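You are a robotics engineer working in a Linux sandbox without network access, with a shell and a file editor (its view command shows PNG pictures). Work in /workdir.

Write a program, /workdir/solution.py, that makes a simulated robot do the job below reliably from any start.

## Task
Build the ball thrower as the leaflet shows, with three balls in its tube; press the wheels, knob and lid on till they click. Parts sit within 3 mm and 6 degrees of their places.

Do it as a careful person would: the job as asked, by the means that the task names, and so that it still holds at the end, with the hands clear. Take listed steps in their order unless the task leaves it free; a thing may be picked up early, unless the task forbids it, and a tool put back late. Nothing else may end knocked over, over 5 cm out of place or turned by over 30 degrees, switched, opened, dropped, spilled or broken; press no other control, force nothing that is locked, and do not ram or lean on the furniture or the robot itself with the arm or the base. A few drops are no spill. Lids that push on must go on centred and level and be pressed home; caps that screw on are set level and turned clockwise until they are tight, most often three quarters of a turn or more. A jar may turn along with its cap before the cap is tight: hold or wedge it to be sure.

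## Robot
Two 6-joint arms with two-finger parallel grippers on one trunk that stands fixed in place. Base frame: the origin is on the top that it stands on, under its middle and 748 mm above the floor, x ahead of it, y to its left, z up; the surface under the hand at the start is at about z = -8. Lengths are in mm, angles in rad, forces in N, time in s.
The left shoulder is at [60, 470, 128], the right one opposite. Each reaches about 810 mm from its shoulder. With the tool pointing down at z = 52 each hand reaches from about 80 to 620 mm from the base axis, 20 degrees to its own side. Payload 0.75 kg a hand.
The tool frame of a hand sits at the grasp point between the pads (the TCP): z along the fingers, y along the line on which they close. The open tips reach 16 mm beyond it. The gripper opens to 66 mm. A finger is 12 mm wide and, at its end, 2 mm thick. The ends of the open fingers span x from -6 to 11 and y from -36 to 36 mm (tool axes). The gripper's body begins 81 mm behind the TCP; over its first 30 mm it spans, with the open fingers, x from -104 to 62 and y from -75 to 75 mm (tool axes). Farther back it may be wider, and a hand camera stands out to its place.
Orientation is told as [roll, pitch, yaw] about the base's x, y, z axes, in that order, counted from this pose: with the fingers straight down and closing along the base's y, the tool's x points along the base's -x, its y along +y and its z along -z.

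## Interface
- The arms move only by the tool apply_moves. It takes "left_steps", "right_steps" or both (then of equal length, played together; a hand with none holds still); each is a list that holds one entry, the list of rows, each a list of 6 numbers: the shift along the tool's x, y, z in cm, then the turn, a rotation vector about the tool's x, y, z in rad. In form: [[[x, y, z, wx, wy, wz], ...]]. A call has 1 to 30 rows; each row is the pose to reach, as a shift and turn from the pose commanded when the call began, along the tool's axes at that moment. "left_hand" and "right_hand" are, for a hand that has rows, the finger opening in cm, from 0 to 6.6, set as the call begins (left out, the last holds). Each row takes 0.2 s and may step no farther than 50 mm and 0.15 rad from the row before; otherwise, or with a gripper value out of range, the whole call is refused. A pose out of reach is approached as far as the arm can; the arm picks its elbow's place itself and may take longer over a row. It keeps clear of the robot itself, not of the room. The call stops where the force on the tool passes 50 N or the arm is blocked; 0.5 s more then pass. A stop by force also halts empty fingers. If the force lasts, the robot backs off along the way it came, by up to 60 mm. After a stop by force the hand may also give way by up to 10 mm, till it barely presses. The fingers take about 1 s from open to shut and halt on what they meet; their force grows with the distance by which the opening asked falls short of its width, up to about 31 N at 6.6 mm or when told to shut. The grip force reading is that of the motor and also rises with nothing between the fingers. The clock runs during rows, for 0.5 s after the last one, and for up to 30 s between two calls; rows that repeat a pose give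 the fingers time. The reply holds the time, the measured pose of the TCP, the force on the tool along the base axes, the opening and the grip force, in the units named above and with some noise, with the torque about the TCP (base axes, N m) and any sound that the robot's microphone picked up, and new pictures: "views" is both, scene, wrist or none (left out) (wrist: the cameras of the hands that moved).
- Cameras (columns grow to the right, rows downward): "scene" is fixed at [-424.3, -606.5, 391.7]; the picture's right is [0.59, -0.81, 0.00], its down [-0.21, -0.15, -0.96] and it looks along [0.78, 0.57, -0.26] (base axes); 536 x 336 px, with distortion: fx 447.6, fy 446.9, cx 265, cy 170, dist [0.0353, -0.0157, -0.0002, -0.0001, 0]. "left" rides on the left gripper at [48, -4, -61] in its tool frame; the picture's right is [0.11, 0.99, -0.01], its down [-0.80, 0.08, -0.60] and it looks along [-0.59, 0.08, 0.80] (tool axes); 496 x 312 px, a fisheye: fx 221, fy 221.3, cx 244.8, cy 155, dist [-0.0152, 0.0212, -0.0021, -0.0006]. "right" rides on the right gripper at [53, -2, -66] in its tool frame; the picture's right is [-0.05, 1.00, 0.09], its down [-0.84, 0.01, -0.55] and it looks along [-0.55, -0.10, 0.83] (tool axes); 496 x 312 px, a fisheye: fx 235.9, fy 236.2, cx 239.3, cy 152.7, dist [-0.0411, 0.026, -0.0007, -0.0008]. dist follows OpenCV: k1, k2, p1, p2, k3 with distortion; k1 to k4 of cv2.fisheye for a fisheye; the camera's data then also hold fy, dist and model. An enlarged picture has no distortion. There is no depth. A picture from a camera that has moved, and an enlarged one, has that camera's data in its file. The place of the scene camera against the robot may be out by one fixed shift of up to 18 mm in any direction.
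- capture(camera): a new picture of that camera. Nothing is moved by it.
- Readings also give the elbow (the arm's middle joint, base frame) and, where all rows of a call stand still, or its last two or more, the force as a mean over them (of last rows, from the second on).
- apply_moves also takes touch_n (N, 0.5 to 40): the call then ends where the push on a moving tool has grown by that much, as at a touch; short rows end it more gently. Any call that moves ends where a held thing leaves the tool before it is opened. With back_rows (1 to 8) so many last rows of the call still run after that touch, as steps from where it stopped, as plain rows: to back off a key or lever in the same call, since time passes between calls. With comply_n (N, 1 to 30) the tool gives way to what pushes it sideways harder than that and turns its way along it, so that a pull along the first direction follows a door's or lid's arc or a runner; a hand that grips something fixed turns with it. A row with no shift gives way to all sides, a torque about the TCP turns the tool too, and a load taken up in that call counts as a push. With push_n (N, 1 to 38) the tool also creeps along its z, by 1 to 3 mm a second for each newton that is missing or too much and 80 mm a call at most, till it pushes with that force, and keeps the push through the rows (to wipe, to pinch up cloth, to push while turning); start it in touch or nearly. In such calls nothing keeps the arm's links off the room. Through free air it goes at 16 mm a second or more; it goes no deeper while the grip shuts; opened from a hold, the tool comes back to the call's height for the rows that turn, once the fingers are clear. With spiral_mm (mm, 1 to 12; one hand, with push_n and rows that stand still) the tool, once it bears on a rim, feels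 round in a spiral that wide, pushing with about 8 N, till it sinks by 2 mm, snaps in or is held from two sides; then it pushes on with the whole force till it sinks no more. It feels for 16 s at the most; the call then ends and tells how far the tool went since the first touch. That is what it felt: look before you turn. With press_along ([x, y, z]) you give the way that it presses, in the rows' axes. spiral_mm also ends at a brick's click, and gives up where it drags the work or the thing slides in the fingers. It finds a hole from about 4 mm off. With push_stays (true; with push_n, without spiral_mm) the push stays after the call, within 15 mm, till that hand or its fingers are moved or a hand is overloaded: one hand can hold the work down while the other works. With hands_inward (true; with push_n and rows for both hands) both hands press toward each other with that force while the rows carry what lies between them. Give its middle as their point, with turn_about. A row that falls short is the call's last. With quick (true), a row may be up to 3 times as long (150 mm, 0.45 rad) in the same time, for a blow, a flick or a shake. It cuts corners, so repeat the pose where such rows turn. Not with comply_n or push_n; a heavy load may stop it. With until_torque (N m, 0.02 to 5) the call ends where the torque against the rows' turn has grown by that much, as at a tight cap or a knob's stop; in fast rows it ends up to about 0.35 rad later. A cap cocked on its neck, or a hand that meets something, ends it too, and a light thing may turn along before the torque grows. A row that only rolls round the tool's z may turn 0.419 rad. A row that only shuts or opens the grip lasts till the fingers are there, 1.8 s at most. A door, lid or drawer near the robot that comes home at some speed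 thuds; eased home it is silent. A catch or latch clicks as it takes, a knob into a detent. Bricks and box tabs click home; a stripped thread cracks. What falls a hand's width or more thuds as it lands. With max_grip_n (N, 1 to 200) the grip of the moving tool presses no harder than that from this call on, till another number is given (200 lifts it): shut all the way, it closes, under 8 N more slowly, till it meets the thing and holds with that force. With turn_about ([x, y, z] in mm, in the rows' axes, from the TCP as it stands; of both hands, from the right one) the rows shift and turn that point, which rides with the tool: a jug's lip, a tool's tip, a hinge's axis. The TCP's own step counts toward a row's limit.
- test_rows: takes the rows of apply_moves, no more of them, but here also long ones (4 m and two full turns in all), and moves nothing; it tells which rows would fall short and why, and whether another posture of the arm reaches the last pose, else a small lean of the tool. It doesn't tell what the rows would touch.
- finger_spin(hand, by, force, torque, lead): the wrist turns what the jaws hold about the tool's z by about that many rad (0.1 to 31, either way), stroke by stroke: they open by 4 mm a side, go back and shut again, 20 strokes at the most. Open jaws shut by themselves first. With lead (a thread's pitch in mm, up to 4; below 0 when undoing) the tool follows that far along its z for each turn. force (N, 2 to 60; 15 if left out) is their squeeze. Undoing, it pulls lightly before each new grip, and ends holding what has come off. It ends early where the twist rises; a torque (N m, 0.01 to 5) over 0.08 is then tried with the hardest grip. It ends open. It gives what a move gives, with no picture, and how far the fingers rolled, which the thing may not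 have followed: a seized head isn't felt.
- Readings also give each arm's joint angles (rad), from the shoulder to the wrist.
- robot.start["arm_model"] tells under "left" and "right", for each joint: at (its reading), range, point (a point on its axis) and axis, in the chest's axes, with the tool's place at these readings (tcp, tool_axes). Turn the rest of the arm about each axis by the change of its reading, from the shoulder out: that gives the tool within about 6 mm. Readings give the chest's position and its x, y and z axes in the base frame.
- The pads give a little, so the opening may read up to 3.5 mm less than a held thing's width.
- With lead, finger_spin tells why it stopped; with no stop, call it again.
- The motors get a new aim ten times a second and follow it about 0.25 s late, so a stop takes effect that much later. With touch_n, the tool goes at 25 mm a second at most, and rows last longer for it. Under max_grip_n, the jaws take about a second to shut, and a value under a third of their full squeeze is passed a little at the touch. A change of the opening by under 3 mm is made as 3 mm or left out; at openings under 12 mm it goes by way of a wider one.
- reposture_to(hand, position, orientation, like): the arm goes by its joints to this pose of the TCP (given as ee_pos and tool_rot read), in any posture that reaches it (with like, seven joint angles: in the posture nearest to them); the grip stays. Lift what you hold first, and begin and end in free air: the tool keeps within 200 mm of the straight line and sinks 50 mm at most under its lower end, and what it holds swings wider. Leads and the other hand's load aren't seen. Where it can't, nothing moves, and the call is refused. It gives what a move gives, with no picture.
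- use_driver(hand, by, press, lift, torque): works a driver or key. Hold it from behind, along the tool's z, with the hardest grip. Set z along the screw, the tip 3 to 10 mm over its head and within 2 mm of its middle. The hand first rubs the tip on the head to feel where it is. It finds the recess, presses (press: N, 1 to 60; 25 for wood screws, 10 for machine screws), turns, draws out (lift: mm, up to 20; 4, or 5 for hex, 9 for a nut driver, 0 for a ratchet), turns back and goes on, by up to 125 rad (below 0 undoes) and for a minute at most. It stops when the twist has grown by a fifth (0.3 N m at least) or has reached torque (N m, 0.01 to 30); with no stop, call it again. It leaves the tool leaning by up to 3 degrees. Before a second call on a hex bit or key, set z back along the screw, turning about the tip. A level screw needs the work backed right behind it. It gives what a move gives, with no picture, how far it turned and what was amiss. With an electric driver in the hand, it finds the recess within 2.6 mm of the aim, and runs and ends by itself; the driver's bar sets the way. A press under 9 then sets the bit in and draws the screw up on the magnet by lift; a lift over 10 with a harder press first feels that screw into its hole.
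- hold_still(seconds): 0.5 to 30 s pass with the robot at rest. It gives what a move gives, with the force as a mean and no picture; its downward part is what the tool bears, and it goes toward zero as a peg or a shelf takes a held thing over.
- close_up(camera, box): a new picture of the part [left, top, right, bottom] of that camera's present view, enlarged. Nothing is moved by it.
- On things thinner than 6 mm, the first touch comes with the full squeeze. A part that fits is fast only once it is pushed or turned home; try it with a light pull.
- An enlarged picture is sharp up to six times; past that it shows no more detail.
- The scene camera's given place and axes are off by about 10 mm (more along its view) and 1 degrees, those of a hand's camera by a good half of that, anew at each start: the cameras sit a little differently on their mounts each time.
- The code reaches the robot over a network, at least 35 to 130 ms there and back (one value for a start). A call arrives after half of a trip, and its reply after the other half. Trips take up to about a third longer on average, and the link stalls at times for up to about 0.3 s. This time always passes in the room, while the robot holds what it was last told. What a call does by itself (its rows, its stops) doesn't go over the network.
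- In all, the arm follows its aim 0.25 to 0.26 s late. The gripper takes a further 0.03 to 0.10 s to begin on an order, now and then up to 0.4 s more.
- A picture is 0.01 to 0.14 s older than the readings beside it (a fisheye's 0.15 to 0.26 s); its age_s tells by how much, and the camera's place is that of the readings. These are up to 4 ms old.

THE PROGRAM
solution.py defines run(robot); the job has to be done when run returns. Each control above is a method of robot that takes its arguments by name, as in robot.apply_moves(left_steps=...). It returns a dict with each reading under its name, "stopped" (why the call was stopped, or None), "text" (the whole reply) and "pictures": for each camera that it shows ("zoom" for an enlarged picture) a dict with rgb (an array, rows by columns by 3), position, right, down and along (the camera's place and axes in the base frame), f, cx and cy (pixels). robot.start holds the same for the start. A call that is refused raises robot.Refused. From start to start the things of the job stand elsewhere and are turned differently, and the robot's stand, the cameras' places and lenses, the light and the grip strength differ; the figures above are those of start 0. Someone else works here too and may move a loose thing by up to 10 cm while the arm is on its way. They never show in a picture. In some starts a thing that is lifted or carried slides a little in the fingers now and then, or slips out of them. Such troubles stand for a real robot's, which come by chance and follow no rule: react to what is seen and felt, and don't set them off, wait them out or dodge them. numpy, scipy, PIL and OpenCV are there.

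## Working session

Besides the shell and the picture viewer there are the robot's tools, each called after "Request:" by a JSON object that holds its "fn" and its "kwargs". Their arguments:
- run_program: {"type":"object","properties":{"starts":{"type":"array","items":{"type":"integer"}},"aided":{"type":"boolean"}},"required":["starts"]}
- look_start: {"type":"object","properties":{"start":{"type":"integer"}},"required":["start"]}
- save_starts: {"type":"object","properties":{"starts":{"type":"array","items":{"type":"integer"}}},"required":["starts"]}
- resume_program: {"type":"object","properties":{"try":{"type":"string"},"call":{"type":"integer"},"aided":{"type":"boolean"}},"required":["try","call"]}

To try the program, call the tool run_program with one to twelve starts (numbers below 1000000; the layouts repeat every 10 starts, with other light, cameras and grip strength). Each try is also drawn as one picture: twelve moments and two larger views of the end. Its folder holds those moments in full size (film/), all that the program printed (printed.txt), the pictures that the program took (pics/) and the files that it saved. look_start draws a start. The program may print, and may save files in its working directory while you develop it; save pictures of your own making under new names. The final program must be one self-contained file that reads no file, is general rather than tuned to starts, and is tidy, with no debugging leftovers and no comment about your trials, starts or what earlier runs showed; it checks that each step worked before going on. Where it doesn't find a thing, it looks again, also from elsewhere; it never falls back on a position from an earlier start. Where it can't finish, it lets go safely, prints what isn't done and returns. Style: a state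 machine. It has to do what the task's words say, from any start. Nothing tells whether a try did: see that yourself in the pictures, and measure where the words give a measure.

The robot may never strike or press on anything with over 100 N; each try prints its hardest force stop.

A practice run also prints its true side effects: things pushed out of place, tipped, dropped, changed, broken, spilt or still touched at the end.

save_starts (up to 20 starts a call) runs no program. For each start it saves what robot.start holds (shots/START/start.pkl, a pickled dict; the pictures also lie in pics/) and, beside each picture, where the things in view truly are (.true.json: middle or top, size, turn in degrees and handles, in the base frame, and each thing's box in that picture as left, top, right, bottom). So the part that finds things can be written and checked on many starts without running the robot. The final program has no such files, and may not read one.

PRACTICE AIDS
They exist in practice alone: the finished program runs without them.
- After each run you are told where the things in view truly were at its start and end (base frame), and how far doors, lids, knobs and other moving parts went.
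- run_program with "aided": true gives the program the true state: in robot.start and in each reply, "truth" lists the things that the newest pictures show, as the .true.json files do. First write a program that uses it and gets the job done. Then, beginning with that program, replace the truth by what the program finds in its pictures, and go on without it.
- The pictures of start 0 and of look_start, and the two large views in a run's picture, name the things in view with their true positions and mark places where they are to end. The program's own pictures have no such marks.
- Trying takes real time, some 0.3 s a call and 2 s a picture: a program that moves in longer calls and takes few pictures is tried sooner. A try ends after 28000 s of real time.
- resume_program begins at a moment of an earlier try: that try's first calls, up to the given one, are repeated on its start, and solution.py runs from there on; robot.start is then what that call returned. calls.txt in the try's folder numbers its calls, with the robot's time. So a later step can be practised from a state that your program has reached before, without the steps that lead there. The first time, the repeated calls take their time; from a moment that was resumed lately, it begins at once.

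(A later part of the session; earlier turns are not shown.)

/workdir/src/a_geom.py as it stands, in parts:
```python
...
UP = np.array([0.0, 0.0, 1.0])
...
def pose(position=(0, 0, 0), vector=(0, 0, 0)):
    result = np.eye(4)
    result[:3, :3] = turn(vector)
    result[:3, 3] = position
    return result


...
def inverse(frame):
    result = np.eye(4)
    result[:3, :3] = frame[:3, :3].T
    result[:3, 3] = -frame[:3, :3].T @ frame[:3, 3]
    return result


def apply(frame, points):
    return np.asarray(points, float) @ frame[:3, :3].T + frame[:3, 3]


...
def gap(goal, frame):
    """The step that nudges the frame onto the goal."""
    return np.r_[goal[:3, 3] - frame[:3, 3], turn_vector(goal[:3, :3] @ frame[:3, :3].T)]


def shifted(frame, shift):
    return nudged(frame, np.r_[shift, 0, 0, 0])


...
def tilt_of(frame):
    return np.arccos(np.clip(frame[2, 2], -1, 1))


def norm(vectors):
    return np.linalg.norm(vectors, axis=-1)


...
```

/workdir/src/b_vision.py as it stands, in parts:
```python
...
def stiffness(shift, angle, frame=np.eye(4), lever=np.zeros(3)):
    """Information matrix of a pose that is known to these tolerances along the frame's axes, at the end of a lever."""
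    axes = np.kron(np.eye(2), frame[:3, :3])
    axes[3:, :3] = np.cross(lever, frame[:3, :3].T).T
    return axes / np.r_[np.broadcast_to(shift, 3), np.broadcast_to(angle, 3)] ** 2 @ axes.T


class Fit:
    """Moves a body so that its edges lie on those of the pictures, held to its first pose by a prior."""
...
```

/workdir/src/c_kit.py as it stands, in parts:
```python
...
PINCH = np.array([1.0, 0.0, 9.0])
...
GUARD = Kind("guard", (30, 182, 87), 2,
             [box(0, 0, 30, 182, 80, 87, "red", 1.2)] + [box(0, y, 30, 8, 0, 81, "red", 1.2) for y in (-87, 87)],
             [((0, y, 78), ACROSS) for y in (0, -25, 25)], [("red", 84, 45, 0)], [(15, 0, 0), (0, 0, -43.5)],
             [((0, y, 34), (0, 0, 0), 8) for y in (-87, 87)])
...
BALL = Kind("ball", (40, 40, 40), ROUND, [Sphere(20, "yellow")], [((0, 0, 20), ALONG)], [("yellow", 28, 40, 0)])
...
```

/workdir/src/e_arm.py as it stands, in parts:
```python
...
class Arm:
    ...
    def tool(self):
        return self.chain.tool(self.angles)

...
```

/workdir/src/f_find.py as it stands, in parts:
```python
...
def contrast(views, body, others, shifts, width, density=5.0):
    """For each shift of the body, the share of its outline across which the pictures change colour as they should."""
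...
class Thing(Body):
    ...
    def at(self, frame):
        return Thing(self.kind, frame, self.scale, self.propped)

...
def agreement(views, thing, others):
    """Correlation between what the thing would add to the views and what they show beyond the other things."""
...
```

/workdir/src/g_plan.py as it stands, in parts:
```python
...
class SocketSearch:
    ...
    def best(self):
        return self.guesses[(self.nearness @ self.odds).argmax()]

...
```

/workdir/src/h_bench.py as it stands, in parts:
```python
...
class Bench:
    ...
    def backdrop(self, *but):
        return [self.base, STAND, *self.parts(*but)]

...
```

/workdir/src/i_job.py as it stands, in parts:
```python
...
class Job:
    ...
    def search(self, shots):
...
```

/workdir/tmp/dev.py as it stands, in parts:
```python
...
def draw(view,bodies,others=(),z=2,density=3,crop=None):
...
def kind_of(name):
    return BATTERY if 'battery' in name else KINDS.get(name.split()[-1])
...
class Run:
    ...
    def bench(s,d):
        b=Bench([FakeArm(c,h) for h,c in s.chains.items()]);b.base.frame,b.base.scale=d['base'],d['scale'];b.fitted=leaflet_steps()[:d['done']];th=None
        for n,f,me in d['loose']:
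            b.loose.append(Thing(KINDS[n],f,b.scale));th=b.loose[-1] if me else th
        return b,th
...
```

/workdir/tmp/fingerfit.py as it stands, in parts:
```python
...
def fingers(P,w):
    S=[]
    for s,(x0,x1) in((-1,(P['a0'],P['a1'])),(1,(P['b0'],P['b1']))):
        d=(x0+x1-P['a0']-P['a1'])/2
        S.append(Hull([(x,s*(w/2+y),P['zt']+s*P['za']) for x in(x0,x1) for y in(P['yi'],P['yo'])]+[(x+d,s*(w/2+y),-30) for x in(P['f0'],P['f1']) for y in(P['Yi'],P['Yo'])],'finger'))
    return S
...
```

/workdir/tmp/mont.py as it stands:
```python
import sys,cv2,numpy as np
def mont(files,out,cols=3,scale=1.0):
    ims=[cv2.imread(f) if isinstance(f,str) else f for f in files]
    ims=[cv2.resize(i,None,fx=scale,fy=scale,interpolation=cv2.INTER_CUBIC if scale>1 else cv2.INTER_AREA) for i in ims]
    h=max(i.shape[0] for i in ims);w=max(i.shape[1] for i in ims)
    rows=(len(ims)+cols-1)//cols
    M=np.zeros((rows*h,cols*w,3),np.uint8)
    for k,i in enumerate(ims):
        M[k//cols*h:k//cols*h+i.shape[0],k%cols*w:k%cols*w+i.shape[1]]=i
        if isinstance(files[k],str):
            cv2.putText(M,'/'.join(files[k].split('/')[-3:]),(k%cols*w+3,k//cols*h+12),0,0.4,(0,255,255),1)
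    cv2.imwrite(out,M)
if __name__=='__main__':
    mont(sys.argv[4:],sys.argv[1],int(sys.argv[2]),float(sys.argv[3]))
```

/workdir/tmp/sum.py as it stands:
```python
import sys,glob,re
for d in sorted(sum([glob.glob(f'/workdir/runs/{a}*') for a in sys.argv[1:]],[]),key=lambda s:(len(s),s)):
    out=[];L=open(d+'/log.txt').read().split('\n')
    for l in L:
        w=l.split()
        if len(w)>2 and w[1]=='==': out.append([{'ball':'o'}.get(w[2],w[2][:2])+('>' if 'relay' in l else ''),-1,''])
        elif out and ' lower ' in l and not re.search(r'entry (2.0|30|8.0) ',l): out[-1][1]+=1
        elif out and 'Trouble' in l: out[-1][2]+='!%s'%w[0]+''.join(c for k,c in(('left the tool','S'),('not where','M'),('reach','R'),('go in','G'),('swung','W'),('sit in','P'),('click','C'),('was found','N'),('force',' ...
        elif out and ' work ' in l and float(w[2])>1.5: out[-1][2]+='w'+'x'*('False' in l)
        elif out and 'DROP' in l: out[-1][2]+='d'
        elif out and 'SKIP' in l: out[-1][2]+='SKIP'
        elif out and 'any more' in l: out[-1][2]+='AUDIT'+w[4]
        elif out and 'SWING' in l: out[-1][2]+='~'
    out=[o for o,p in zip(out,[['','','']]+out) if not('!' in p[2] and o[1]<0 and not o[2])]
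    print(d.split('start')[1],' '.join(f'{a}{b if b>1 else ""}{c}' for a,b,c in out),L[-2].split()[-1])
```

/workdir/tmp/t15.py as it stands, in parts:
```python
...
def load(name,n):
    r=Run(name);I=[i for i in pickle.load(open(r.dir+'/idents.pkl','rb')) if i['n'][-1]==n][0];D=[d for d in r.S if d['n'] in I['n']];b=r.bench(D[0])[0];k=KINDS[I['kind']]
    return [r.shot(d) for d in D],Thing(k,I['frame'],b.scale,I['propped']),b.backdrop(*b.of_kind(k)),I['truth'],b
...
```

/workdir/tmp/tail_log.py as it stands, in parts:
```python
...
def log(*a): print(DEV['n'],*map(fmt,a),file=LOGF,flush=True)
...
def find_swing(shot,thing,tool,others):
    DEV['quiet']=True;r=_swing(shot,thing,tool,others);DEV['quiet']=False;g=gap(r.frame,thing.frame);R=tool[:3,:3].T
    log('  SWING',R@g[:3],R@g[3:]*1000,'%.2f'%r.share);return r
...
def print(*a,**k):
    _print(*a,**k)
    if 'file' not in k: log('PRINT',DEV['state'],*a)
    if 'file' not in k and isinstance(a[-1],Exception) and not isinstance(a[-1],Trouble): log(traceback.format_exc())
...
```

```bash
cd /workdir && cat src/f_find.py; cat tmp/dev.py | head -60; cat tmp/t19.py
```

```text
# ---------------------------------------------------------------- finding things anywhere on the table

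CELL = 4.0
GRID = np.stack(np.meshgrid(np.arange(-20, 680, CELL), np.arange(-620, 620, CELL), [0.0], indexing="ij"), -1)[:, :, 0]


def around(reach, step, heights=(0.0,)):
    line = np.arange(-(reach // step), reach // step + 1) * step
    return np.array([(x, y, z) for x in line for y in line for z in heights if np.hypot(x, y) <= reach + step / 2])


def best(scored, count):
    return [item for _, item in sorted(scored, key=lambda pair: -pair[0])[:count]]


def where_least(values):
    return np.unravel_index(values.argmin(), values.shape)


def contrast(views, body, others, shifts, width, density=5.0):
    """For each shift of the body, the share of its outline across which the pictures change colour as they should."""
    total, count = np.zeros(len(shifts)), 8
    for view in views:
        outline = Outline(view, body, others, density)
        if not len(outline.local):
            continue
        points = body.world(outline.local)
        pixels = view.project(points)
        pixels = pixels + np.tensordot(shifts, view.project(points + np.eye(3)[:, None]) - pixels, 1)
        aside = outline.across * max(1.3, width * view.focal[0] / norm(view.eye - body.frame[:3, 3]))
        step = sample(view.tones, pixels + aside) - sample(view.tones, pixels - aside)
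        expected = TONES[outline.paint[0]] - TONES[outline.paint[1]]
        along = (step * unit(expected)).sum(-1)
        match = np.clip(along / (0.7 * norm(expected) + 1e-6), 0, 1) * (along / (norm(step) + 1e-6)) ** 2
        total += np.where(outline.either, 0.6 * np.minimum(norm(step) / 0.2, 1), match).sum(1)
        count += len(points)
    return total / count


def depth_image(view, others):
    coarse = np.stack(np.meshgrid(*(np.arange(3, size, 6) for size in view.size)), -1)
    depth = cast([*others, *view.fingers], view.eye, view.rays(coarse.reshape(-1, 2)))[0].reshape(coarse.shape[:2])
    depth = cv2.erode((depth * view.shows(coarse, 0)).astype(np.float32), np.ones((3, 3)))
    return cv2.resize(depth, tuple(view.size), interpolation=cv2.INTER_NEAREST)


def hints(views, marks, table, scale, others=()):
    """Map over the table of how well the views agree on the marks: paint at a height, of a width, in a ring or patch."""
    chart, depths = 1.0, [depth_image(view, others) for view in views]
    for paint, height, width, radius in marks:
        total, weight, points = 0.0, 0.1, GRID + UP * (table + height * scale)
        for view, depth in zip(views, depths):
            window = np.ones((2 * int(0.6 * width * view.focal[0] / max(view.eye[2] - points[0, 0, 2], 90)) + 3,) * 2)
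            likeness = cv2.morphologyEx(view.likeness(PAINT[paint]), cv2.MORPH_TOPHAT, window)
            pixels, away = view.project(points), norm(points - view.eye)
            worth = view.shows(pixels) * (sample(depth, pixels) > away) * (300 / np.maximum(away, 200)) ** 3
            total, weight = total + worth * sample(likeness, pixels), weight + worth
        span = np.arange(-int((radius + 2 * width) / CELL), int((radius + 2 * width) / CELL) + 1) * CELL
        off = (np.hypot(span, span[:, None]) - radius * scale) / width
        core, rim = np.exp(-(off / 0.45) ** 2), np.exp(-off ** 2)
        chart = chart * np.maximum(cv2.filter2D(total / weight, -1, core / core.sum() - 0.8 * rim / rim.sum()), 0)
    return chart


def peaks(chart, apart, count):
    chart = chart.copy()
    for _ in range(count):
        spot = GRID[where_least(-chart)]
        chart[norm(GRID - spot) < apart] = -1
        yield spot


def sight_base(view, base, reach, turns, others=()):
    """Searches one view for the base near its supposed pose; gives the best body and its fit."""
    shifts, guesses = around(reach, 6, (-20, 0, 20) if reach > 20 else (0,)), []
    for angle in turns:
        rough = Body(BASE_BULK, base.frame @ flat_pose(0, 0, 0, angle), base.scale)
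        scores = contrast([view], rough, others, shifts, 7, density=8)
        guesses.append((scores.max(), shifted(rough.frame, shifts[scores.argmax()])))
    found = []
    for frame in best(guesses, 1 + len(turns) // 8):
        body = Body(base.solids, frame, base.scale)
        found.append((body, Fit([view], body, stiffness(30, 0.08), others, (12, 8, 5, 3, 2))))
    return max(found, key=lambda pair: pair[1].share * min(pair[1].count, 150))


def find_leaflet(views, base, others):
    """The leaning sheet behind the base, as the plane on which the views agree about its print."""
    prints = []
    for view in views:
        level = np.log(view.smooth[..., 0] + 14)
        detail = np.clip(cv2.GaussianBlur(level, (0, 0), 2) - cv2.GaussianBlur(level, (0, 0), 6), -0.15, 0.15)
        prints.append(detail * (depth_image(view, [base, *others]) > 1000))
    across, height = np.meshgrid(np.arange(-380, 381, 10.0), np.arange(30, 200, 14.0))
    sheet = np.stack([height * LEAFLET_SLOPE, across, height], -1)

    def sharpness(frame):
        pixels = [view.project(apply(frame, sheet)) for view in views]
        seen = np.array([sample(image, at) * view.shows(at) for view, image, at in zip(views, prints, pixels)])
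        return (seen.sum(0) ** 2 - (seen ** 2).sum(0)).sum(0)

    frame = max((flat_pose(*base.frame[:3, 3] + (x, 0, 0), yaw) for x in range(90, 320, 12) for yaw in np.arange(-8, 9) * 0.06),
                key=lambda frame: sharpness(frame).sum())
    middle = across[0, np.convolve(np.sqrt(np.maximum(sharpness(frame), 0)), np.ones(37), "same").argmax()]
    ends = middle + np.array([-235, 295])
    section = ((-8, 0), (190, 0), (285 * LEAFLET_SLOPE - 8, 285), (190, 285))
    return Body([Hull([(x, y, z) for y in ends for x, z in section], "white")], frame)


class Thing(Body):
    """A part of the kit; it is propped where it lies on something uneven."""

    def __init__(self, kind, frame, scale, propped=False):
        super().__init__(kind.solids, frame, scale, kind.creases)
        self.kind, self.propped = kind, propped

    def at(self, frame):
        return Thing(self.kind, frame, self.scale, self.propped)

    def prior(self, aside, yaw, sink=1.5, tilt=0.004):
        """How freely a fit may move it where it lies; turns that change nothing are ruled out."""
        idle = 0.001 if self.kind is BALL else (FAR, FAR, 0.001 if self.kind.round else FAR)
        return (stiffness((aside, aside, sink), (tilt, tilt, yaw), lever=self.middle - self.frame[:3, 3])
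                + stiffness(FAR, idle, self.frame))

    @property
    def fallen(self):
        return self.kind is not BALL and (self.propped or tilt_of(self.frame) > 0.4)

    @property
    def heights(self):
        return apply(self.frame, self.skin)[:, 2]

    @property
    def bulk(self):
        return Body(self.kind.bulk, self.frame, self.scale)

    @property
    def middle(self):
        return self.world(UP * self.kind.size[2] / 2)

    @property
    def skin(self):
        """Points over its bulk, in its own frame."""
        length, width, height = self.kind.size
        if self.kind.round:
            rim = [apply(frame, (length / 2, 0, 0))[:2] for frame in self.kind.turns[::3]]
        else:
            rim = itertools.product(*(np.linspace(-side / 2, side / 2, int(side / 25) + 2) for side in (length, width)))
        return np.array([(x, y, z) for x, y in rim for z in (0, height)]) * self.scale


def visible(view, points, others):
    clear = cast([*others, *view.fingers], view.eye, unit(points - view.eye))[0] > norm(points - view.eye)
    return (clear & view.shows(view.project(points))).mean()


def worth(view, points, others):
    return visible(view, points, others) / norm(points.mean(0) - view.eye)


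def best_views(views, points, others, count):
    """The views of one hand that show most of the points from nearest by."""
    ranked = sorted(views, key=lambda view: -worth(view, points, others))
    return [view for view in ranked if view.chain is ranked[0].chain][:count]


def drawing(bodies, eye, rays):
    """The tone that each ray should see, whether that can be relied on, and the body that it meets."""
    _, paint, normal, owner = cast(bodies, eye, rays)
    plain = (paint != PAINT["finger"]) & ((paint != PAINT["steel"]) | (normal[:, 2] < 0.5))
    upward = np.maximum(normal[:, 2:], 0)
    return tone(PALETTE[paint] * (0.68 + 0.32 * upward) + 12 * upward * (paint == PAINT["black"])[:, None]), plain, owner


def agreement(views, thing, others):
    """Correlation between what the thing would add to the views and what they show beyond the other things."""
    pairs = [np.zeros((0, 2, 3))]
    for view in views:
        half = 0.65 * norm(thing.kind.size) * view.focal[0] / norm(view.eye - thing.middle)
        line = np.arange(-half, half, max(1, half / 45))
        pixels = np.stack(np.meshgrid(line, line), -1) + view.project(thing.middle)
        own = cast([thing], view.eye, view.rays(pixels.reshape(-1, 2)))[3].reshape(len(line), -1) == 0
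        pixels = pixels[(cv2.dilate(own.astype(np.uint8), np.ones((7, 7))) > 0) & view.shows(pixels)]
        if len(pixels) < 20:
            continue
        drawn, plain, owner = drawing([thing, *others, *view.fingers], view.eye, view.rays(pixels))
        backdrop = drawing(others, view.eye, view.rays(pixels))[0]
        if (plain & (owner == 0)).any():
            layers = np.stack([drawn, sample(view.tones, pixels), backdrop], 1)[plain]
            if thing.kind is BALL:
                layers[:] = yellowness(layers)[..., None]
            both = layers[:, :2] - layers[:, 2:]
            pairs.append(both - both.mean(0))
    drawn, seen = np.vstack(pairs).transpose(1, 0, 2)
    return (drawn * seen).sum() / np.sqrt(((drawn ** 2).sum() + 0.2) * ((seen ** 2).sum() + 0.1 * (drawn ** 2).sum() + 0.2))


def match(views, thing, frames, others, reach):
    """The best fit of a thing near any of the poses, and how well it agrees with the views."""
    step = 2 if len(frames) == 1 else 4
    shifts, guesses = around(reach, step, (-8, 0, 8) if thing.propped and len(views) > 1 else (0,)), []
    for frame in frames:
        scores = contrast(views, thing.at(frame), others, shifts, 0.8 * step)
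        guesses.append((scores.max(), thing.at(shifted(frame, shifts[scores.argmax()]))))
    guesses = best(guesses, 4)
    for guess in guesses:
        if thing.propped and len(views) > 1:
            Fit(views, guess, guess.prior(20, 0.3, 10, 0.25), others, (14, 10, 7, 5, 3, 2), 3)
        else:
            Fit(views, guess, guess.prior(20, 0.3), others, (5, 3, 2), 3)
    return max(((agreement(views, guess, others), guess) for guess in guesses), key=lambda pair: pair[0])


def find_swing(shot, thing, tool, others):
    """The best fit of a held thing that may have swung about the line between the pads."""
    shifts, guesses, pinch = np.outer(np.arange(-12, 7, 2), UP), [], apply(tool, PINCH)
    for angle in np.arange(-13, 14) * 0.06:
        frame = tool @ pose(PINCH, (0, angle, 0)) @ pose(-PINCH) @ inverse(tool) @ thing.frame
        scores = contrast([shot], thing.at(frame), others, shifts, 2, density=8)
        guesses.append((scores.max(), shifted(frame, shifts[scores.argmax()])))
    fits = [Fit([shot], thing.at(frame), stiffness((0.4, 0.3, 4), (0.002, 0.15, 0.002), tool, pinch - frame[:3, 3]),
                others, (10, 6, 4, 2)) for frame in best(guesses, 3)]
    return max(fits, key=lambda fit: fit.share)


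def match_at(views, thing, spot, rest, others, reach):
    size = thing.kind.size
    near = best_views(views, spot + around(size[:2].max() / 2, 10, (0, 2 * norm(rest))), others, 4)
    return match(near, thing, thing.kind.poses(spot, rest, thing.scale, 12 / size.max()), others, reach)


def candidates(views, kind, table, scale, others, count):
    """Fits of a part that stands upright on the table, or of a ball on its holder."""
    chart = hints(views, kind.marks, table, scale, others)
    for other in others:
        chart[other.distance(GRID + UP * (table + 15)) < 5] = 0
    for spot in peaks(chart, max(36, kind.size[:2].mean() * 0.7), count):
        spot = spot + UP * (table + (10 * scale if kind is BALL else 0))
        yield match_at(views, Thing(kind, None, scale), spot, kind.rests[0], others, 12 + np.ptp(kind.size[:2]) / 2)


def strays(views, kind, base, others, count):
    """Fits of a part that has fallen on any face, on the table or on the base."""
    table, scale = base.frame[2, 3], base.scale
    over_base = base.distance(GRID + UP * (table + 15)) < 5
    for propped, floor in ((False, table), (True, table + (DECK + 4) * scale)):
        chart = hints(views, [(kind.marks[0][0], 0.7 * kind.size.min(), 30, 0)], floor, scale, others) * (over_base == propped)
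        for spot, rest in itertools.product(peaks(chart, 20 + kind.size.max() / 2, count - propped), kind.rests):
            yield match_at(views, Thing(kind, None, scale, propped), spot + UP * floor, rest, others, kind.size.max() / 2)


def identify(views, suspect, table, others):
    """How a part lies, flat on the table or propped up, by pictures from near by; and how sure that is."""
    kind, scale, found = suspect.kind, suspect.scale, [match(views, suspect, [suspect.frame], others, 8)]
    slants = [unit(one) + unit(other) for one, other in itertools.combinations(kind.rests, 2) if one @ other == 0]
    for propped, rest in [(False, rest) for rest in kind.rests] + [(True, rest) for rest in (*kind.rests, *slants)]:
        spot = np.r_[suspect.middle[:2], suspect.middle[2] - norm(rest) * scale if propped else table]
        found.append(match(views, Thing(kind, None, scale, propped), kind.poses(spot, rest, scale, 12 / kind.size.max()), others, 16))

    def detail(thing):
        fit = Fit(views, Body(kind.solids, thing.frame, scale, True), thing.prior(2, 0.02), others, (3, 2), 3)
        return fit.count * fit.share ** 0.3 * (0.85 if thing.propped else 1)

    bar = max(score for score, _ in found) - 0.08
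    return max((pair for pair in found if pair[0] > bar), key=lambda pair: detail(pair[1]))


import os
os.environ['OMP_NUM_THREADS']='1';os.environ['OPENBLAS_NUM_THREADS']='1'
import glob,sys,pickle,time,json,os
sys.path.insert(0,'/workdir/tmp')
from mont import mont
for _f in sorted(glob.glob('/workdir/src/[a-y]_*.py')): exec(compile(open(_f).read(),_f,'exec'))
np.set_printoptions(precision=2,suppress=True,linewidth=200)
def draw(view,bodies,others=(),z=2,density=3,crop=None):
    im=cv2.resize(np.clip(view.rgb,0,255).astype(np.uint8)[:,:,::-1],None,fx=z,fy=z,interpolation=cv2.INTER_CUBIC)
    allp=[]
    for b in bodies:
        o=Outline(view,b,[x for x in list(bodies)+list(others) if x is not b],density)
        P=(view.project(b.world(o.local))+.5)*z-.5;allp.append(P)
        for p,e in zip(P,o.either):
            cv2.circle(im,(int(p[0]*16),int(p[1]*16)),12,(255,0,255) if e else (0,255,255),-1,cv2.LINE_AA,4)
    if crop and len(allp[0]):
        P=allp[0];c=(P.min(0)+P.max(0))/2;h=max((P.max(0)-P.min(0)).max()/2+10*z,40)
        im=cv2.resize(cv2.getRectSubPix(im,(int(2*h),int(2*h)),tuple(map(float,c))),(crop,crop),interpolation=cv2.INTER_AREA)
    return im
def tframe(t): return flat_pose(t['centre'][0],t['centre'][1],t['foot_top_z'][0],np.radians(t['yaw']))
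from scipy.spatial.transform import Rotation as Ro
def toolpose(r,h):
    T=np.eye(4);T[:3,:3]=Ro.from_euler('xyz',r[h+'_tool_rot']).as_matrix()@np.diag([-1,1,-1.]);T[:3,3]=r[h+'_ee_pos'];return T
def paramfit(build,P,items,free,spans,sig=3.,verbose=True,density=5):
    """items: dicts with views, body, prior, anchor, others, arg"""
    P=dict(P);P0=dict(P)
    for span in spans:
        n=len(free);H=np.eye(n)/sig**2;g=np.array([(P0[k]-P[k])/sig**2 for k in free]);back=[];cache={};allr=[]
        for it in items:
            arg=it.get('arg',())
            if arg not in cache: cache[arg]=(build(P,*arg),[build({**P,k:P[k]+1e-6} ,*arg) for k in free])
            S,SP=cache[arg];b=it['body'];b.solids=S;A=[];B=[];sh=[];st=[]
            for vi,v in enumerate(it['views']):
                o=Outline(v,b,it['others'][vi] if 'others' in it else (),density)
                if len(o.local)<5: continue
                sp=density*max(norm(v.eye-b.frame[:3,3]),60)/v.focal[0]/b.scale;le=b.local(v.eye)
                pts=b.world(o.local);px=v.project(pts)
                slope=np.einsum('nkc,nc->nk',v.project(pts[:,None]+.01*np.eye(3))-px[:,None],o.across)/.01
                E0=[s.edges(le,sp)[0] for s in S];cols=[]
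                for Sp in SP:
                    E=[]
                    for s0,s,e0 in zip(S,Sp,E0):
                        same=all(np.array_equal(getattr(s,a,0),getattr(s0,a,0)) for a in('corners','rings','origin','radius'))
                        e=e0 if same else s.edges(le,sp)[0]
                        E.append(e if e.shape==e0.shape else e0)
                    d=(np.vstack(E)[o.index]-o.local)/1e-6;d[norm(d)>50]=0
                    cols.append(((d*b.scale@b.frame[:3,:3].T)*slope).sum(1))
                A.append(np.c_[slope,np.cross(pts-b.frame[:3,3],slope)]);B.append(np.array(cols).T);s_,t_=o.search(px,span);sh.append(s_);st.append(t_)
            if not A: continue
            A=np.vstack(A);B=np.vstack(B);sh=np.concatenate(sh);st=np.concatenate(st)
            w=np.clip((st-1)/6,0,1)/(1+(sh/max(.8,.5*span))**2)**2/max(1,.3*span)**2;allr.append(sh[st>3])
            Haa=A.T@(A*w[:,None])+it['prior'];Hab=A.T@(B*w[:,None]);ga=A.T@(w*sh)+it['prior']@gap(it['anchor'],b.frame)
            Hi=np.linalg.inv(Haa);H+=B.T@(B*w[:,None])-Hab.T@Hi@Hab;g+=B.T@(w*sh)-Hab.T@Hi@ga;back.append((b,Hi,Hab,ga))
        d=np.linalg.solve(H,g)
        for k,x in zip(free,d): P[k]+=x
        for b,Hi,Hab,ga in back: b.frame=nudged(b.frame,Hi@(ga-Hab@d))
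        allr=np.concatenate(allr)
        if verbose: print(span,'med',np.median(np.abs(allr)).round(3),'in1',(np.abs(allr)<1).mean().round(3),flush=True)
    sd=np.sqrt(np.diag(np.linalg.inv(H)))
    print(', '.join(f'{k}={P[k]:.2f}'+(f'(±{s:.1f})' if s>.15 else '') for k,s in zip(free,sd)))
from dev import *
from multiprocessing import Pool
def one(name):
    r=Run(name);shots,b,T=r.survey(0);b.fixtures=[STAND,find_leaflet(shots,b.block,b.parts())];out=[]
    for step in leaflet_steps():
        for _ in range(3):
            cost,legs=b.plan(step)
            if not legs: out.append(step.kind.name[:3]+' NONE');break
            leg=legs[0];th=leg.start.thing
            if len(legs)>1:
                out.append('(%s>%.0f)'%(th.kind.name[:3],cost));th.frame=leg.goal.frames[leg.choice[3]];continue
            out.append('%s%s%.1f'%(step.kind.name[:3],'LR'[leg.choice[0]],cost)+('/%.0f'%np.degrees(wrap(yaw_of(leg.goal.frames[leg.choice[3]])-yaw_of(leg.start.frames[leg.choice[2]]))) if not step.kind.round else ''));b.loose.remove(th);b.fitted.append(step);break
    return name[-2:]+' '+' '.join(out)
if __name__=='__main__':
    for l in Pool(2).imap(one,[d.split('/')[-1] for a in sys.argv[1:] for d in sorted(glob.glob('/workdir/runs/'+a+'*'))]): print(l,flush=True)
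```

```bash
cd /workdir && sed -n 61,120p tmp/dev.py; python3 - <<'E'
import pickle
S,st=pickle.load(open('/workdir/runs/040_start95/log.pkl','rb'))
d=[s for s in S if s['n']==899][0]
print([t for t in d['truth'] if 'guard' in t['name']])
E
```

```text
    for it in items: it['body'].solids=build(P,*it.get('arg',()))
    return P
KINDS={k.name:k for k in(CHUTE,MOTOR,WHEEL,RAMP,GUARD,KNOB,BATTERY,TUBE,BALL,LID,HOLDER)}
def kind_of(name):
    return BATTERY if 'battery' in name else KINDS.get(name.split()[-1])
class FakeArm:
    def __init__(s,c,h): s.chain,s.hand,s.shunned=c,h,[]
    def crowding(s,*a): return 0
class Run:
    def __init__(s,name):
        s.dir=glob.glob(f'/workdir/runs/{name}')[0];s.S,s.start=pickle.load(open(s.dir+'/log.pkl','rb'))
        s.chains={h:Chain(s.start,h) for h in('left','right')}
        caps=[int(l.split()[0]) for l in open(s.dir+'/calls.txt') if 'capture' in l]
        fs=sorted([f for f in glob.glob(s.dir+'/pics/*.png') if '/000_' not in f],key=lambda f:int(os.path.basename(f).split('_')[0]))
        s.files=dict(zip([c-caps[-1]+s.S[-1]['n'] for c in caps[::-1]],fs[::-1]))
        for d in s.S: s.chains[d['hand']].offsets,s.chains[d['hand']].mount=d['offsets'],d['mount']
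    def shot(s,d):
        v=Shot({**d['pic'],'rgb':cv2.imread(s.files[d['n']])[:,:,::-1]},s.chains[d['hand']],d['read'],d['opening']);v.n=d['n'];return v
    def bench(s,d):
        b=Bench([FakeArm(c,h) for h,c in s.chains.items()]);b.base.frame,b.base.scale=d['base'],d['scale'];b.fitted=leaflet_steps()[:d['done']];th=None
        for n,f,me in d['loose']:
            b.loose.append(Thing(KINDS[n],f,b.scale));th=b.loose[-1] if me else th
        return b,th
    def survey(s,rnd=0):
        D=[d for d in s.S if d['state']=='survey' and d['round']==rnd];nxt=s.S[min([d is D[-1] for d in s.S].index(True)+1,len(s.S)-1)]
        T={(t['name'],tuple(t['centre'])):t for d in D for t in d['truth'] or []}
        return [s.shot(d) for d in D],s.bench(nxt)[0],list(T.values())
def wrap(a,p=2*np.pi): return (a+p/2)%p-p/2
[{'name': 'red wheel guard', 'centre': [368.0, -39.0, 89.0], 'size': [28.0, 169.0, 81.0], 'yaw': -91.0, 'tilt': 6, 'foot_top_z': [47.0, 131.0]}]
```

```bash
cd /workdir/tmp && cat > t30.py <<'E'
from dev import *
from multiprocessing import Pool
def one(name):
    r=Run(name);out=[];fresh=None
    for d in r.S:
        if d['held'] is None or d['state'] not in('grasp','seat'): continue
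        b,th=r.bench(d)
        if th.kind is BALL: continue
        shot=r.shot(d);tool=shot.fingers[0].frame;others=b.backdrop(th);th.frame=tool@d['held']
        tr=[t for t in d['truth'] or [] if kind_of(t['name']) is th.kind];tr=min(tr,key=lambda t:norm(th.middle-t['centre']),default=None)
        isf=d['state']=='grasp'
        prior=stiffness((0.8,0.5,2),(0.005,0.008,0.001),tool) if isf else stiffness((0.15,0.15,3),0.001)
        fit=Fit([shot],th,prior,others,(12,6,3,2))
        if isf: fresh=fit.share
        sw=find_swing(shot,th,tool,others);g=gap(sw.frame,th.frame);R=tool[:3,:3].T
        out.append(dict(run=name,n=d['n'],kind=th.kind.name,isf=isf,fresh=fresh,share=fit.share,count=fit.count,sw=sw.share,swcount=sw.count,ang=(R@g[3:])[1],est=np.degrees(tilt_of(th.frame)),swt=np.degrees(tilt_of(sw.frame)),
            true=tr['tilt'] if tr and norm(th.middle-tr['centre'])<40 else -1,a0=agreement([shot],th,others),a1=agreement([shot],th.at(sw.frame),others)))
    return out
if __name__=='__main__':
    R=sum(Pool(2).map(one,[d.split('/')[-1] for a in sys.argv[1:] for d in sorted(glob.glob('/workdir/runs/'+a+'*'))],1),[])
    pickle.dump(R,open('swing.pkl','wb'));print(len(R))
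E
time timeout 570 python3 t30.py 040_start89 040_start95 040_start84 040_start90
```

```text
232
real	0m52.520s
user	1m32.282s
sys	0m0.794s
```

```bash
cd /workdir/tmp && time timeout 570 python3 t30.py 040 036 035 && cat > t31.py <<'E'
import pickle,numpy as np
R=pickle.load(open('swing.pkl','rb'))
for k in sorted({r['kind'] for r in R}):
    Q=[r for r in R if r['kind']==k and r['true']>=0]
    ok=[r for r in Q if abs(r['true']-r['est'])<2];bad=[r for r in Q if abs(r['true']-r['est'])>=2]
    f=lambda L,g:np.percentile([g(r) for r in L],[0,5,50,95,100]).round(2) if L else ''
    print(k,len(ok),len(bad))
    print('  ok  gain',f(ok,lambda r:r['sw']-r['share']),'ang',f(ok,lambda r:np.degrees(r['ang'])),'share',f(ok,lambda r:r['share']))
    print('  bad gain',f(bad,lambda r:r['sw']-r['share']),'err',f(bad,lambda r:r['swt']-r['true']),'was',f(bad,lambda r:r['est']-r['true']),'share',f(bad,lambda r:r['share']))
E
python3 t31.py
```

```text
1384
battery 140 0
  ok  gain [-0.04 -0.01  0.01  0.29  0.43] ang [-3.324e+01 -1.729e+01 -3.000e-02  3.600e+00  1.687e+01] share [0.41 0.49 0.76 0.99 1.  ]
  bad gain  err  was  share 
chute 125 13
  ok  gain [-0.04 -0.01  0.    0.02  0.3 ] ang [-0.31 -0.18 -0.02  0.17  2.01] share [0.61 0.75 0.95 0.99 1.  ]
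  bad gain [0.09 0.11 0.18 0.23 0.24] err [-0.44 -0.35  0.09  0.59  0.64] was [-5.47 -5.26 -4.65 -2.52 -2.13] share [0.44 0.45 0.52 0.68 0.72]
guard 123 24
  ok  gain [-0.06 -0.02  0.    0.07  0.12] ang [-1.21 -0.36  0.08  0.76  1.46] share [0.61 0.67 0.88 1.   1.  ]
  bad gain [0.01 0.02 0.09 0.33 0.33] err [-19.07 -16.53 -12.38  -3.79  -3.69] was [-19.07 -16.61 -13.29  -5.72  -5.07] share [0.57 0.6  0.7  0.8  0.86]
knob 117 0
  ok  gain [-0.21 -0.02  0.    0.13  0.25] ang [-54.2   -3.42  -0.18   3.95   7.68] share [0.57 0.68 0.9  0.98 1.  ]
  bad gain  err  was  share 
lid 117 1
  ok  gain [-0.03 -0.02  0.01  0.06  0.13] ang [-2.66 -1.34 -0.03  0.66 10.39] share [0.58 0.71 0.84 0.94 0.95]
  bad gain [0.11 0.11 0.11 0.11 0.11] err [-0.04 -0.04 -0.04 -0.04 -0.04] was [-2.11 -2.11 -2.11 -2.11 -2.11] share [0.78 0.78 0.78 0.78 0.78]
motor 238 0
  ok  gain [-0.2  -0.03  0.01  0.06  0.11] ang [-2.69 -1.85 -0.37  0.31  9.79] share [0.54 0.64 0.73 0.78 0.83]
  bad gain  err  was  share 
ramp 134 0
  ok  gain [-0.03 -0.02  0.    0.11  0.27] ang [-2.03 -0.15  0.08  1.    1.99] share [0.62 0.72 0.87 0.98 1.  ]
  bad gain  err  was  share 
tube 119 0
  ok  gain [-0.2  -0.07  0.03  0.22  0.34] ang [-4.91 -1.22  0.78  4.35  5.17] share [0.53 0.58 0.73 0.83 0.89]
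  bad gain  err  was  share 
wheel 231 2
  ok  gain [-0.02 -0.01  0.    0.01  0.06] ang [-2.18 -0.13  0.02  0.27  0.46] share [0.74 0.83 0.93 0.97 0.98]
  bad gain [0.07 0.07 0.08 0.09 0.09] err [-0.7  -0.7  -0.66 -0.62 -0.62] was [-2.83 -2.82 -2.77 -2.72 -2.71] share [0.88 0.88 0.89 0.9  0.9 ]
real	4m47.935s
user	9m22.315s
sys	0m5.558s
```

```bash
cd /workdir
python3 - <<'E'
import glob,re,numpy as np
D=[]
for d in sorted(glob.glob('runs/03[4-6]*')+glob.glob('runs/040*')):
    kind=None
    for l in open(d+'/log.txt'):
        w=l.split()
        if len(w)>2 and w[1]=='==': kind=w[2]+('F' if 'fallen' in l else '')
        if ' match ' in l:
            v=[float(x) for x in re.search(r'\[(.*?)\]',l).group(1).split()];D.append((np.hypot(*v[:2]),float(w[-1]),kind,d[5:],w[0]))
a=np.array([x[0] for x in D]);print(len(a),np.percentile(a,[50,90,95]))
for x in sorted(D):
    if x[0]>7: print('%.0f'%x[0],*x[1:],end=' | ')
E
```

```text
670 [1.11803399 2.60940096 3.65419943]
8 0.69 battery 035_start83 914 | 10 0.74 ramp 040_start90 864 | 10 0.86 battery 034_start72 1398 | 16 0.03 battery 036_start92 592 | 22 0.0 ball 040_start90 1879 | 26 0.46 lidF 035_start80 2359 | 26 0.0 motor 035_start89 137 | 28 -0.16 chute 040_start95 83 | 29 0.56 chute 040_start89 81 | 
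```

```bash
cd /workdir/tmp && cat > t32.py <<'E'
from dev import *
from multiprocessing import Pool
def find_swing(shot, thing, tool, others):
    shifts, guesses, pinch = np.outer(np.arange(-12, 7, 2), UP), [], apply(tool, PINCH)
    roll = 0.15 if thing.kind is GUARD else 0.002
    for vector in itertools.product(np.arange(-3, 4) * 0.1 if thing.kind is GUARD else [0], np.arange(-13, 14) * 0.06, [0]):
        frame = tool @ pose(PINCH, vector) @ pose(-PINCH) @ inverse(tool) @ thing.frame
        scores = contrast([shot], thing.at(frame), others, shifts, 2, density=8)
        guesses.append((scores.max(), shifted(frame, shifts[scores.argmax()])))
    fits = [Fit([shot], thing.at(frame), stiffness((0.4, 0.3, 4), (roll, 0.15, 0.002), tool, pinch - frame[:3, 3]),
                others, (10, 6, 4, 2)) for frame in best(guesses, 3)]
    return max(fits, key=lambda fit: fit.share)
def one(name):
    r=Run(name);out=[];ims=[]
    for d in r.S:
        if d['held'] is None or d['state'] not in('grasp','seat'): continue
        b,th=r.bench(d)
        if th.kind is not GUARD: continue
        shot=r.shot(d);tool=shot.fingers[0].frame;others=b.backdrop(th);th.frame=tool@d['held']
        tr=[t for t in d['truth'] or [] if kind_of(t['name']) is th.kind][0]
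        isf=d['state']=='grasp'
        prior=stiffness((0.8,0.5,2),(0.005,0.008,0.001),tool) if isf else stiffness((0.15,0.15,3),0.001)
        fit=Fit([shot],th,prior,others,(12,6,3,2));R=tool[:3,:3].T
        loc=Fit([shot],th.at(th.frame),stiffness((0.4,0.3,4),(0.15,0.15,0.002),tool,apply(tool,PINCH)-th.frame[:3,3]),others,(14,10,6,4,2))
        sw=find_swing(shot,th,tool,others) if len(out)<9 else loc
        out.append('%s %d sh %.2f | loc %.2f %s | sw %.2f %s | true %d %s'%(name[-2:],d['n'],fit.share,loc.share,np.degrees(R@gap(loc.frame,th.frame)[3:])[:2].round(1),sw.share,np.degrees(R@gap(sw.frame,th.frame)[3:])[:2].round(1),tr['tilt'],(R@(tr['centre']-th.middle)).round(0)))
        if name=='040_start95' and d['n'] in(865,899,1074,1209): ims.append(draw(shot,[th],others,z=1))
    if ims: cv2.imwrite('o.png',np.vstack([np.hstack(ims[:2]),np.hstack(ims[2:])]))
    return out
if __name__=='__main__':
    for o in Pool(2).imap(one,[d.split('/')[-1] for a in sys.argv[1:] for d in sorted(glob.glob('/workdir/runs/'+a+'*'))],1): print('\n'.join(o))
E
time python3 t32.py 040_start95 040_start90
```

```text
95 858 sh 0.86 | loc 0.86 [ 1.  -0.1] | sw 0.86 [ 1.  -0.1] | true 1 [ 2.  2. -1.]
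95 862 sh 0.90 | loc 0.92 [2.  0.5] | sw 0.92 [2.  0.5] | true 2 [ 1. -1.  0.]
95 865 sh 0.86 | loc 0.92 [1.9 0.5] | sw 0.93 [1.1 0.5] | true 2 [ 2. -1. -1.]
95 899 sh 0.64 | loc 0.91 [-0.6  2.1] | sw 0.91 [-0.6  2.1] | true 6 [ 2. -4. -0.]
95 942 sh 0.60 | loc 0.93 [-0.8  2.4] | sw 0.93 [-0.9  2.4] | true 6 [ 2. -4. -0.]
95 956 sh 0.66 | loc 0.85 [-1.7  2.3] | sw 0.85 [-1.7  2.3] | true 6 [ 2. -4. -1.]
95 968 sh 0.64 | loc 0.89 [-1.9  2.4] | sw 0.89 [-1.9  2.4] | true 6 [ 2. -5. -1.]
95 992 sh 0.64 | loc 0.90 [-0.4  1.9] | sw 0.92 [1.  1.8] | true 7 [ 2. -5. -0.]
95 1020 sh 0.57 | loc 0.90 [-0.5  2.1] | sw 0.90 [-0.5  2.1] | true 10 [ 2. -6. -2.]
95 1034 sh 0.60 | loc 0.90 [-2.2  2.3] | sw 0.90 [-2.2  2.3] | true 11 [ 2. -8. -3.]
95 1046 sh 0.64 | loc 0.89 [-7.7  2. ] | sw 0.89 [-7.7  2. ] | true 11 [ 2. -9. -4.]
95 1054 sh 0.70 | loc 0.92 [-3.3  1.5] | sw 0.92 [-3.3  1.5] | true 12 [ 1. -8. -4.]
95 1066 sh 0.63 | loc 0.85 [-3.1  1.7] | sw 0.85 [-3.1  1.7] | true 13 [ 2. -9. -3.]
95 1074 sh 0.76 | loc 0.83 [-0.5  1. ] | sw 0.83 [-0.5  1. ] | true 14 [ 2. -8. -2.]
95 1086 sh 0.70 | loc 0.89 [-0.6  1.6] | sw 0.89 [-0.6  1.6] | true 13 [ 2. -8. -3.]
95 1095 sh 0.86 | loc 0.90 [-0.2  0.8] | sw 0.90 [-0.2  0.8] | true 13 [ 1. -8. -2.]
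95 1129 sh 0.77 | loc 0.81 [-0.1  0.4] | sw 0.81 [-0.1  0.4] | true 17 [  2. -10.  -3.]
95 1143 sh 0.74 | loc 0.82 [-1.   0.5] | sw 0.82 [-1.   0.5] | true 16 [  2. -11.  -3.]
95 1155 sh 0.74 | loc 0.77 [0.3 0.5] | sw 0.77 [0.3 0.5] | true 15 [  2. -10.  -3.]
95 1164 sh 0.76 | loc 0.76 [0.3 0.5] | sw 0.76 [0.3 0.5] | true 16 [  2. -10.  -3.]
95 1176 sh 0.74 | loc 0.76 [-0.1  0.5] | sw 0.76 [-0.1  0.5] | true 15 [  2. -10.  -3.]
95 1185 sh 0.72 | loc 0.77 [-0.6  0.6] | sw 0.77 [-0.6  0.6] | true 15 [  2. -10.  -3.]
95 1197 sh 0.75 | loc 0.81 [-0.5  0.6] | sw 0.81 [-0.5  0.6] | true 15 [  2. -10.  -3.]
95 1209 sh 0.80 | loc 0.82 [-0.7  0.2] | sw 0.82 [-0.7  0.2] | true 16 [  2. -10.  -3.]
95 1223 sh 0.78 | loc 0.83 [-0.1  0.8] | sw 0.83 [-0.1  0.8] | true 16 [  1. -10.  -4.]
95 1235 sh 0.71 | loc 0.76 [-1.   0.5] | sw 0.76 [-1.   0.5] | true 16 [  2. -11.  -3.]
95 1249 sh 0.70 | loc 0.76 [-1.   0.1] | sw 0.76 [-1.   0.1] | true 20 [  2. -13.  -5.]
95 1473 sh 0.85 | loc 0.85 [-0.1 -0.1] | sw 0.85 [-0.1 -0.1] | true 90 [-2.  3. -2.]
95 1520 sh 0.91 | loc 0.91 [-0.6  0.1] | sw 0.91 [-0.6  0.1] | true 1 [2. 0. 2.]
95 1525 sh 0.89 | loc 0.84 [-0.3  0.7] | sw 0.84 [-0.3  0.7] | true 0 [ 3. -0. -1.]
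95 1528 sh 0.87 | loc 0.89 [0.2 0.3] | sw 0.89 [0.2 0.3] | true 0 [ 2. -0. -0.]
95 1543 sh 0.77 | loc 0.79 [-0.7  0.3] | sw 0.79 [-0.7  0.3] | true 0 [ 2. -1. -0.]
90 955 sh 0.96 | loc 0.93 [4.3 0.3] | sw 0.95 [3.5 0.2] | true 0 [5. 2. 1.]
90 960 sh 0.82 | loc 0.82 [ 1.  -0.1] | sw 0.85 [ 1.4 -0.1] | true 1 [-4.  2. -0.]
90 963 sh 0.89 | loc 0.89 [3.3 0.5] | sw 0.91 [-3.4  0.4] | true 1 [-3.  2.  0.]
90 1002 sh 0.85 | loc 0.89 [8.5 0.7] | sw 0.91 [7.2 0.6] | true 2 [-3.  3. -1.]
90 1019 sh 0.79 | loc 0.81 [3.8 0.1] | sw 0.84 [4.3 0.1] | true 1 [-4.  2. -0.]
real	0m20.092s
user	0m28.644s
sys	0m0.170s
```

View /workdir/tmp/o.png

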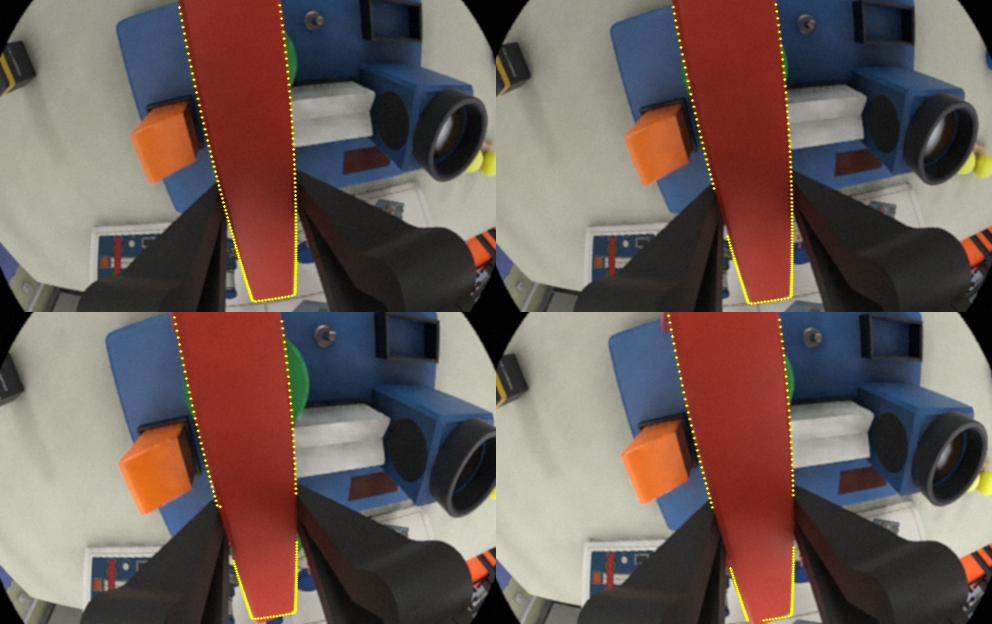

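```bash
cd /workdir && python3 tmp/sum.py 032 034 035 036 040 | tr ' ' '\n' | grep -E '^[a-z]{2}[0-9]' | sed -E 's/^([a-z]{2})([0-9]+).*/\1 \2/' | sort -k1,1 -k2,2n | awk '{a[$1]=a[$1]" "$2} END{for(k in a) print k,a[k]}'; python3 tmp/sum.py 032 034 035 036 | tr ' ' '\n' | grep -E '^[a-z]{2}([0-9]{2}|[6-9])'; cat src/d_kin.py | sed -n 1,75p
```

```text
ba  2 2 2 2 2 2 2 2 2 2 2 2 3 3 3 3 3
wh  2 2 2 2 2 2 2 2 2 2 2 2 2 2 2 3 3
ra  2 2 2 2 2 2 2 2 2 2 2 2 3 3 3 3 3 3 3 4 7 12 37
li  2 2 2 2 3 10 37 37
ch  2 2 2 3 3 3 4 4 37
kn  2 2 2 2 3 3
mo  2 2 2 2 2 2 2 2 2 2 2 2 3 3 3
gu  2 2 2 2 2 2 3 4 5 6 32
li37!2346G
li37!2593G
gu6
ra37wxwxwx!1165G
ra7
ra12
li10
# ---------------------------------------------------------------- kinematics and calibration

JOINTS = [0, 1, 3, 4, 5, 6]


def read_pose(reply, hand):
    roll, pitch, yaw = reply[hand + "_tool_rot"]
    frame = pose(reply[hand + "_ee_pos"])
    frame[:3, :3] = turn((0, 0, yaw)) @ turn((0, pitch, 0)) @ turn((roll, 0, 0)) @ np.diag([-1.0, 1.0, -1.0])
    return frame


def tool_pose(position, yaw, lean=0.0):
    """The tool pointing down, its camera behind it as seen along yaw, its tips leaning ahead."""
    return pose(position, (0, 0, yaw)) @ pose(vector=(0, np.pi - lean, 0))


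class Chain:
    """One arm's geometry, with the errors of its joint readings and the true place of its camera."""

    def __init__(self, start, hand):
        model = start["arm_model"][hand]
        points = np.array(model["point"] + [model["tcp"]]) + np.round(start["chest position"])
        self.shoulder = points[1]
        self.upper, self.fore, self.wrist = norm(points[[3, 5, 7]] - points[[1, 3, 5]])
        zero = (self.angles(read_pose(start, hand)) - np.array(start[hand + "_joint angles"])[JOINTS]) * (0, 1, 1, 0, 1, 0)
        self.low, self.high = np.array(model["range"])[JOINTS].T + zero
        self.low[2] = 0.2
        self.offsets, self.picture = np.zeros(6), start["pictures"][hand]
        self.mount = inverse(read_pose(start, hand)) @ View(self.picture).told

    def frames(self, angles):
        frame, found = pose(self.shoulder), []
        for angle, axis, length in zip(angles, (2, 1, 1, 2, 1, 2), (0, self.upper, self.fore, 0, 0, self.wrist)):
            found.append((frame[:3, 3], frame[:3, axis]))
            frame = frame @ pose(vector=np.eye(3)[axis] * angle)
            frame[:3, 3] += frame[:3, 2] * length
        return frame, found

    def tool(self, angles):
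        return self.frames(angles)[0]

    def jacobian(self, angles, point):
        origins, axes = (np.array(column) for column in zip(*self.frames(angles)[1]))
        return np.r_[np.cross(axes, point - origins).T, axes.T]

    def angles(self, tool):
        """Joint angles for one pose or a stack of poses; beyond reach the elbow comes out straight."""
        wrist = tool[..., :3, 3] - tool[..., :3, 2] * self.wrist - self.shoulder
        swing = np.arctan2(wrist[..., 1], wrist[..., 0])
        bend = np.arccos(np.clip((norm(wrist) ** 2 - self.upper ** 2 - self.fore ** 2) / (2 * self.upper * self.fore), -1, 1))
        lift = (np.arctan2(norm(wrist[..., :2]), wrist[..., 2])
                - np.arctan2(self.fore * np.sin(bend), self.upper + self.fore * np.cos(bend)))
        level = np.stack([-np.sin(swing), np.cos(swing), 0 * swing], -1)
        along = np.stack([np.sin(lift + bend) * np.cos(swing), np.sin(lift + bend) * np.sin(swing), np.cos(lift + bend)], -1)
        rest = np.stack([np.cross(level, along), level, along], -2) @ tool[..., :3, :3]
        return np.stack([swing, lift, bend, np.arctan2(rest[..., 1, 2], rest[..., 0, 2]),
                         np.arccos(np.clip(rest[..., 2, 2], -1, 1)), np.arctan2(rest[..., 2, 1], -rest[..., 2, 0])], -1)

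    def readings(self, tool):
        return self.angles(tool) - self.offsets

    def leeway(self, tool):
        """How far, in rad, a true pose keeps from the joints' limits and from a straight wrist."""
        angles = self.readings(tool)
        return np.minimum(np.minimum(angles - self.low, self.high - angles).min(-1), angles[..., 4] - 0.25)

    def within_reach(self, tool):
        """The pose, drawn toward the shoulder as far as the arm's length demands."""
        wrist = tool[:3, 3] - tool[:3, 2] * self.wrist - self.shoulder
        spare = np.sqrt(max((0.98 * (self.upper + self.fore)) ** 2 - wrist[2] ** 2, 0)) - norm(wrist[:2])
        return shifted(tool, unit(wrist * (1, 1, 0)) * min(spare, 0))

    def line(self, start, goal, stride):
        """Joint readings along a straight line, turning the way that the joints allow."""
```

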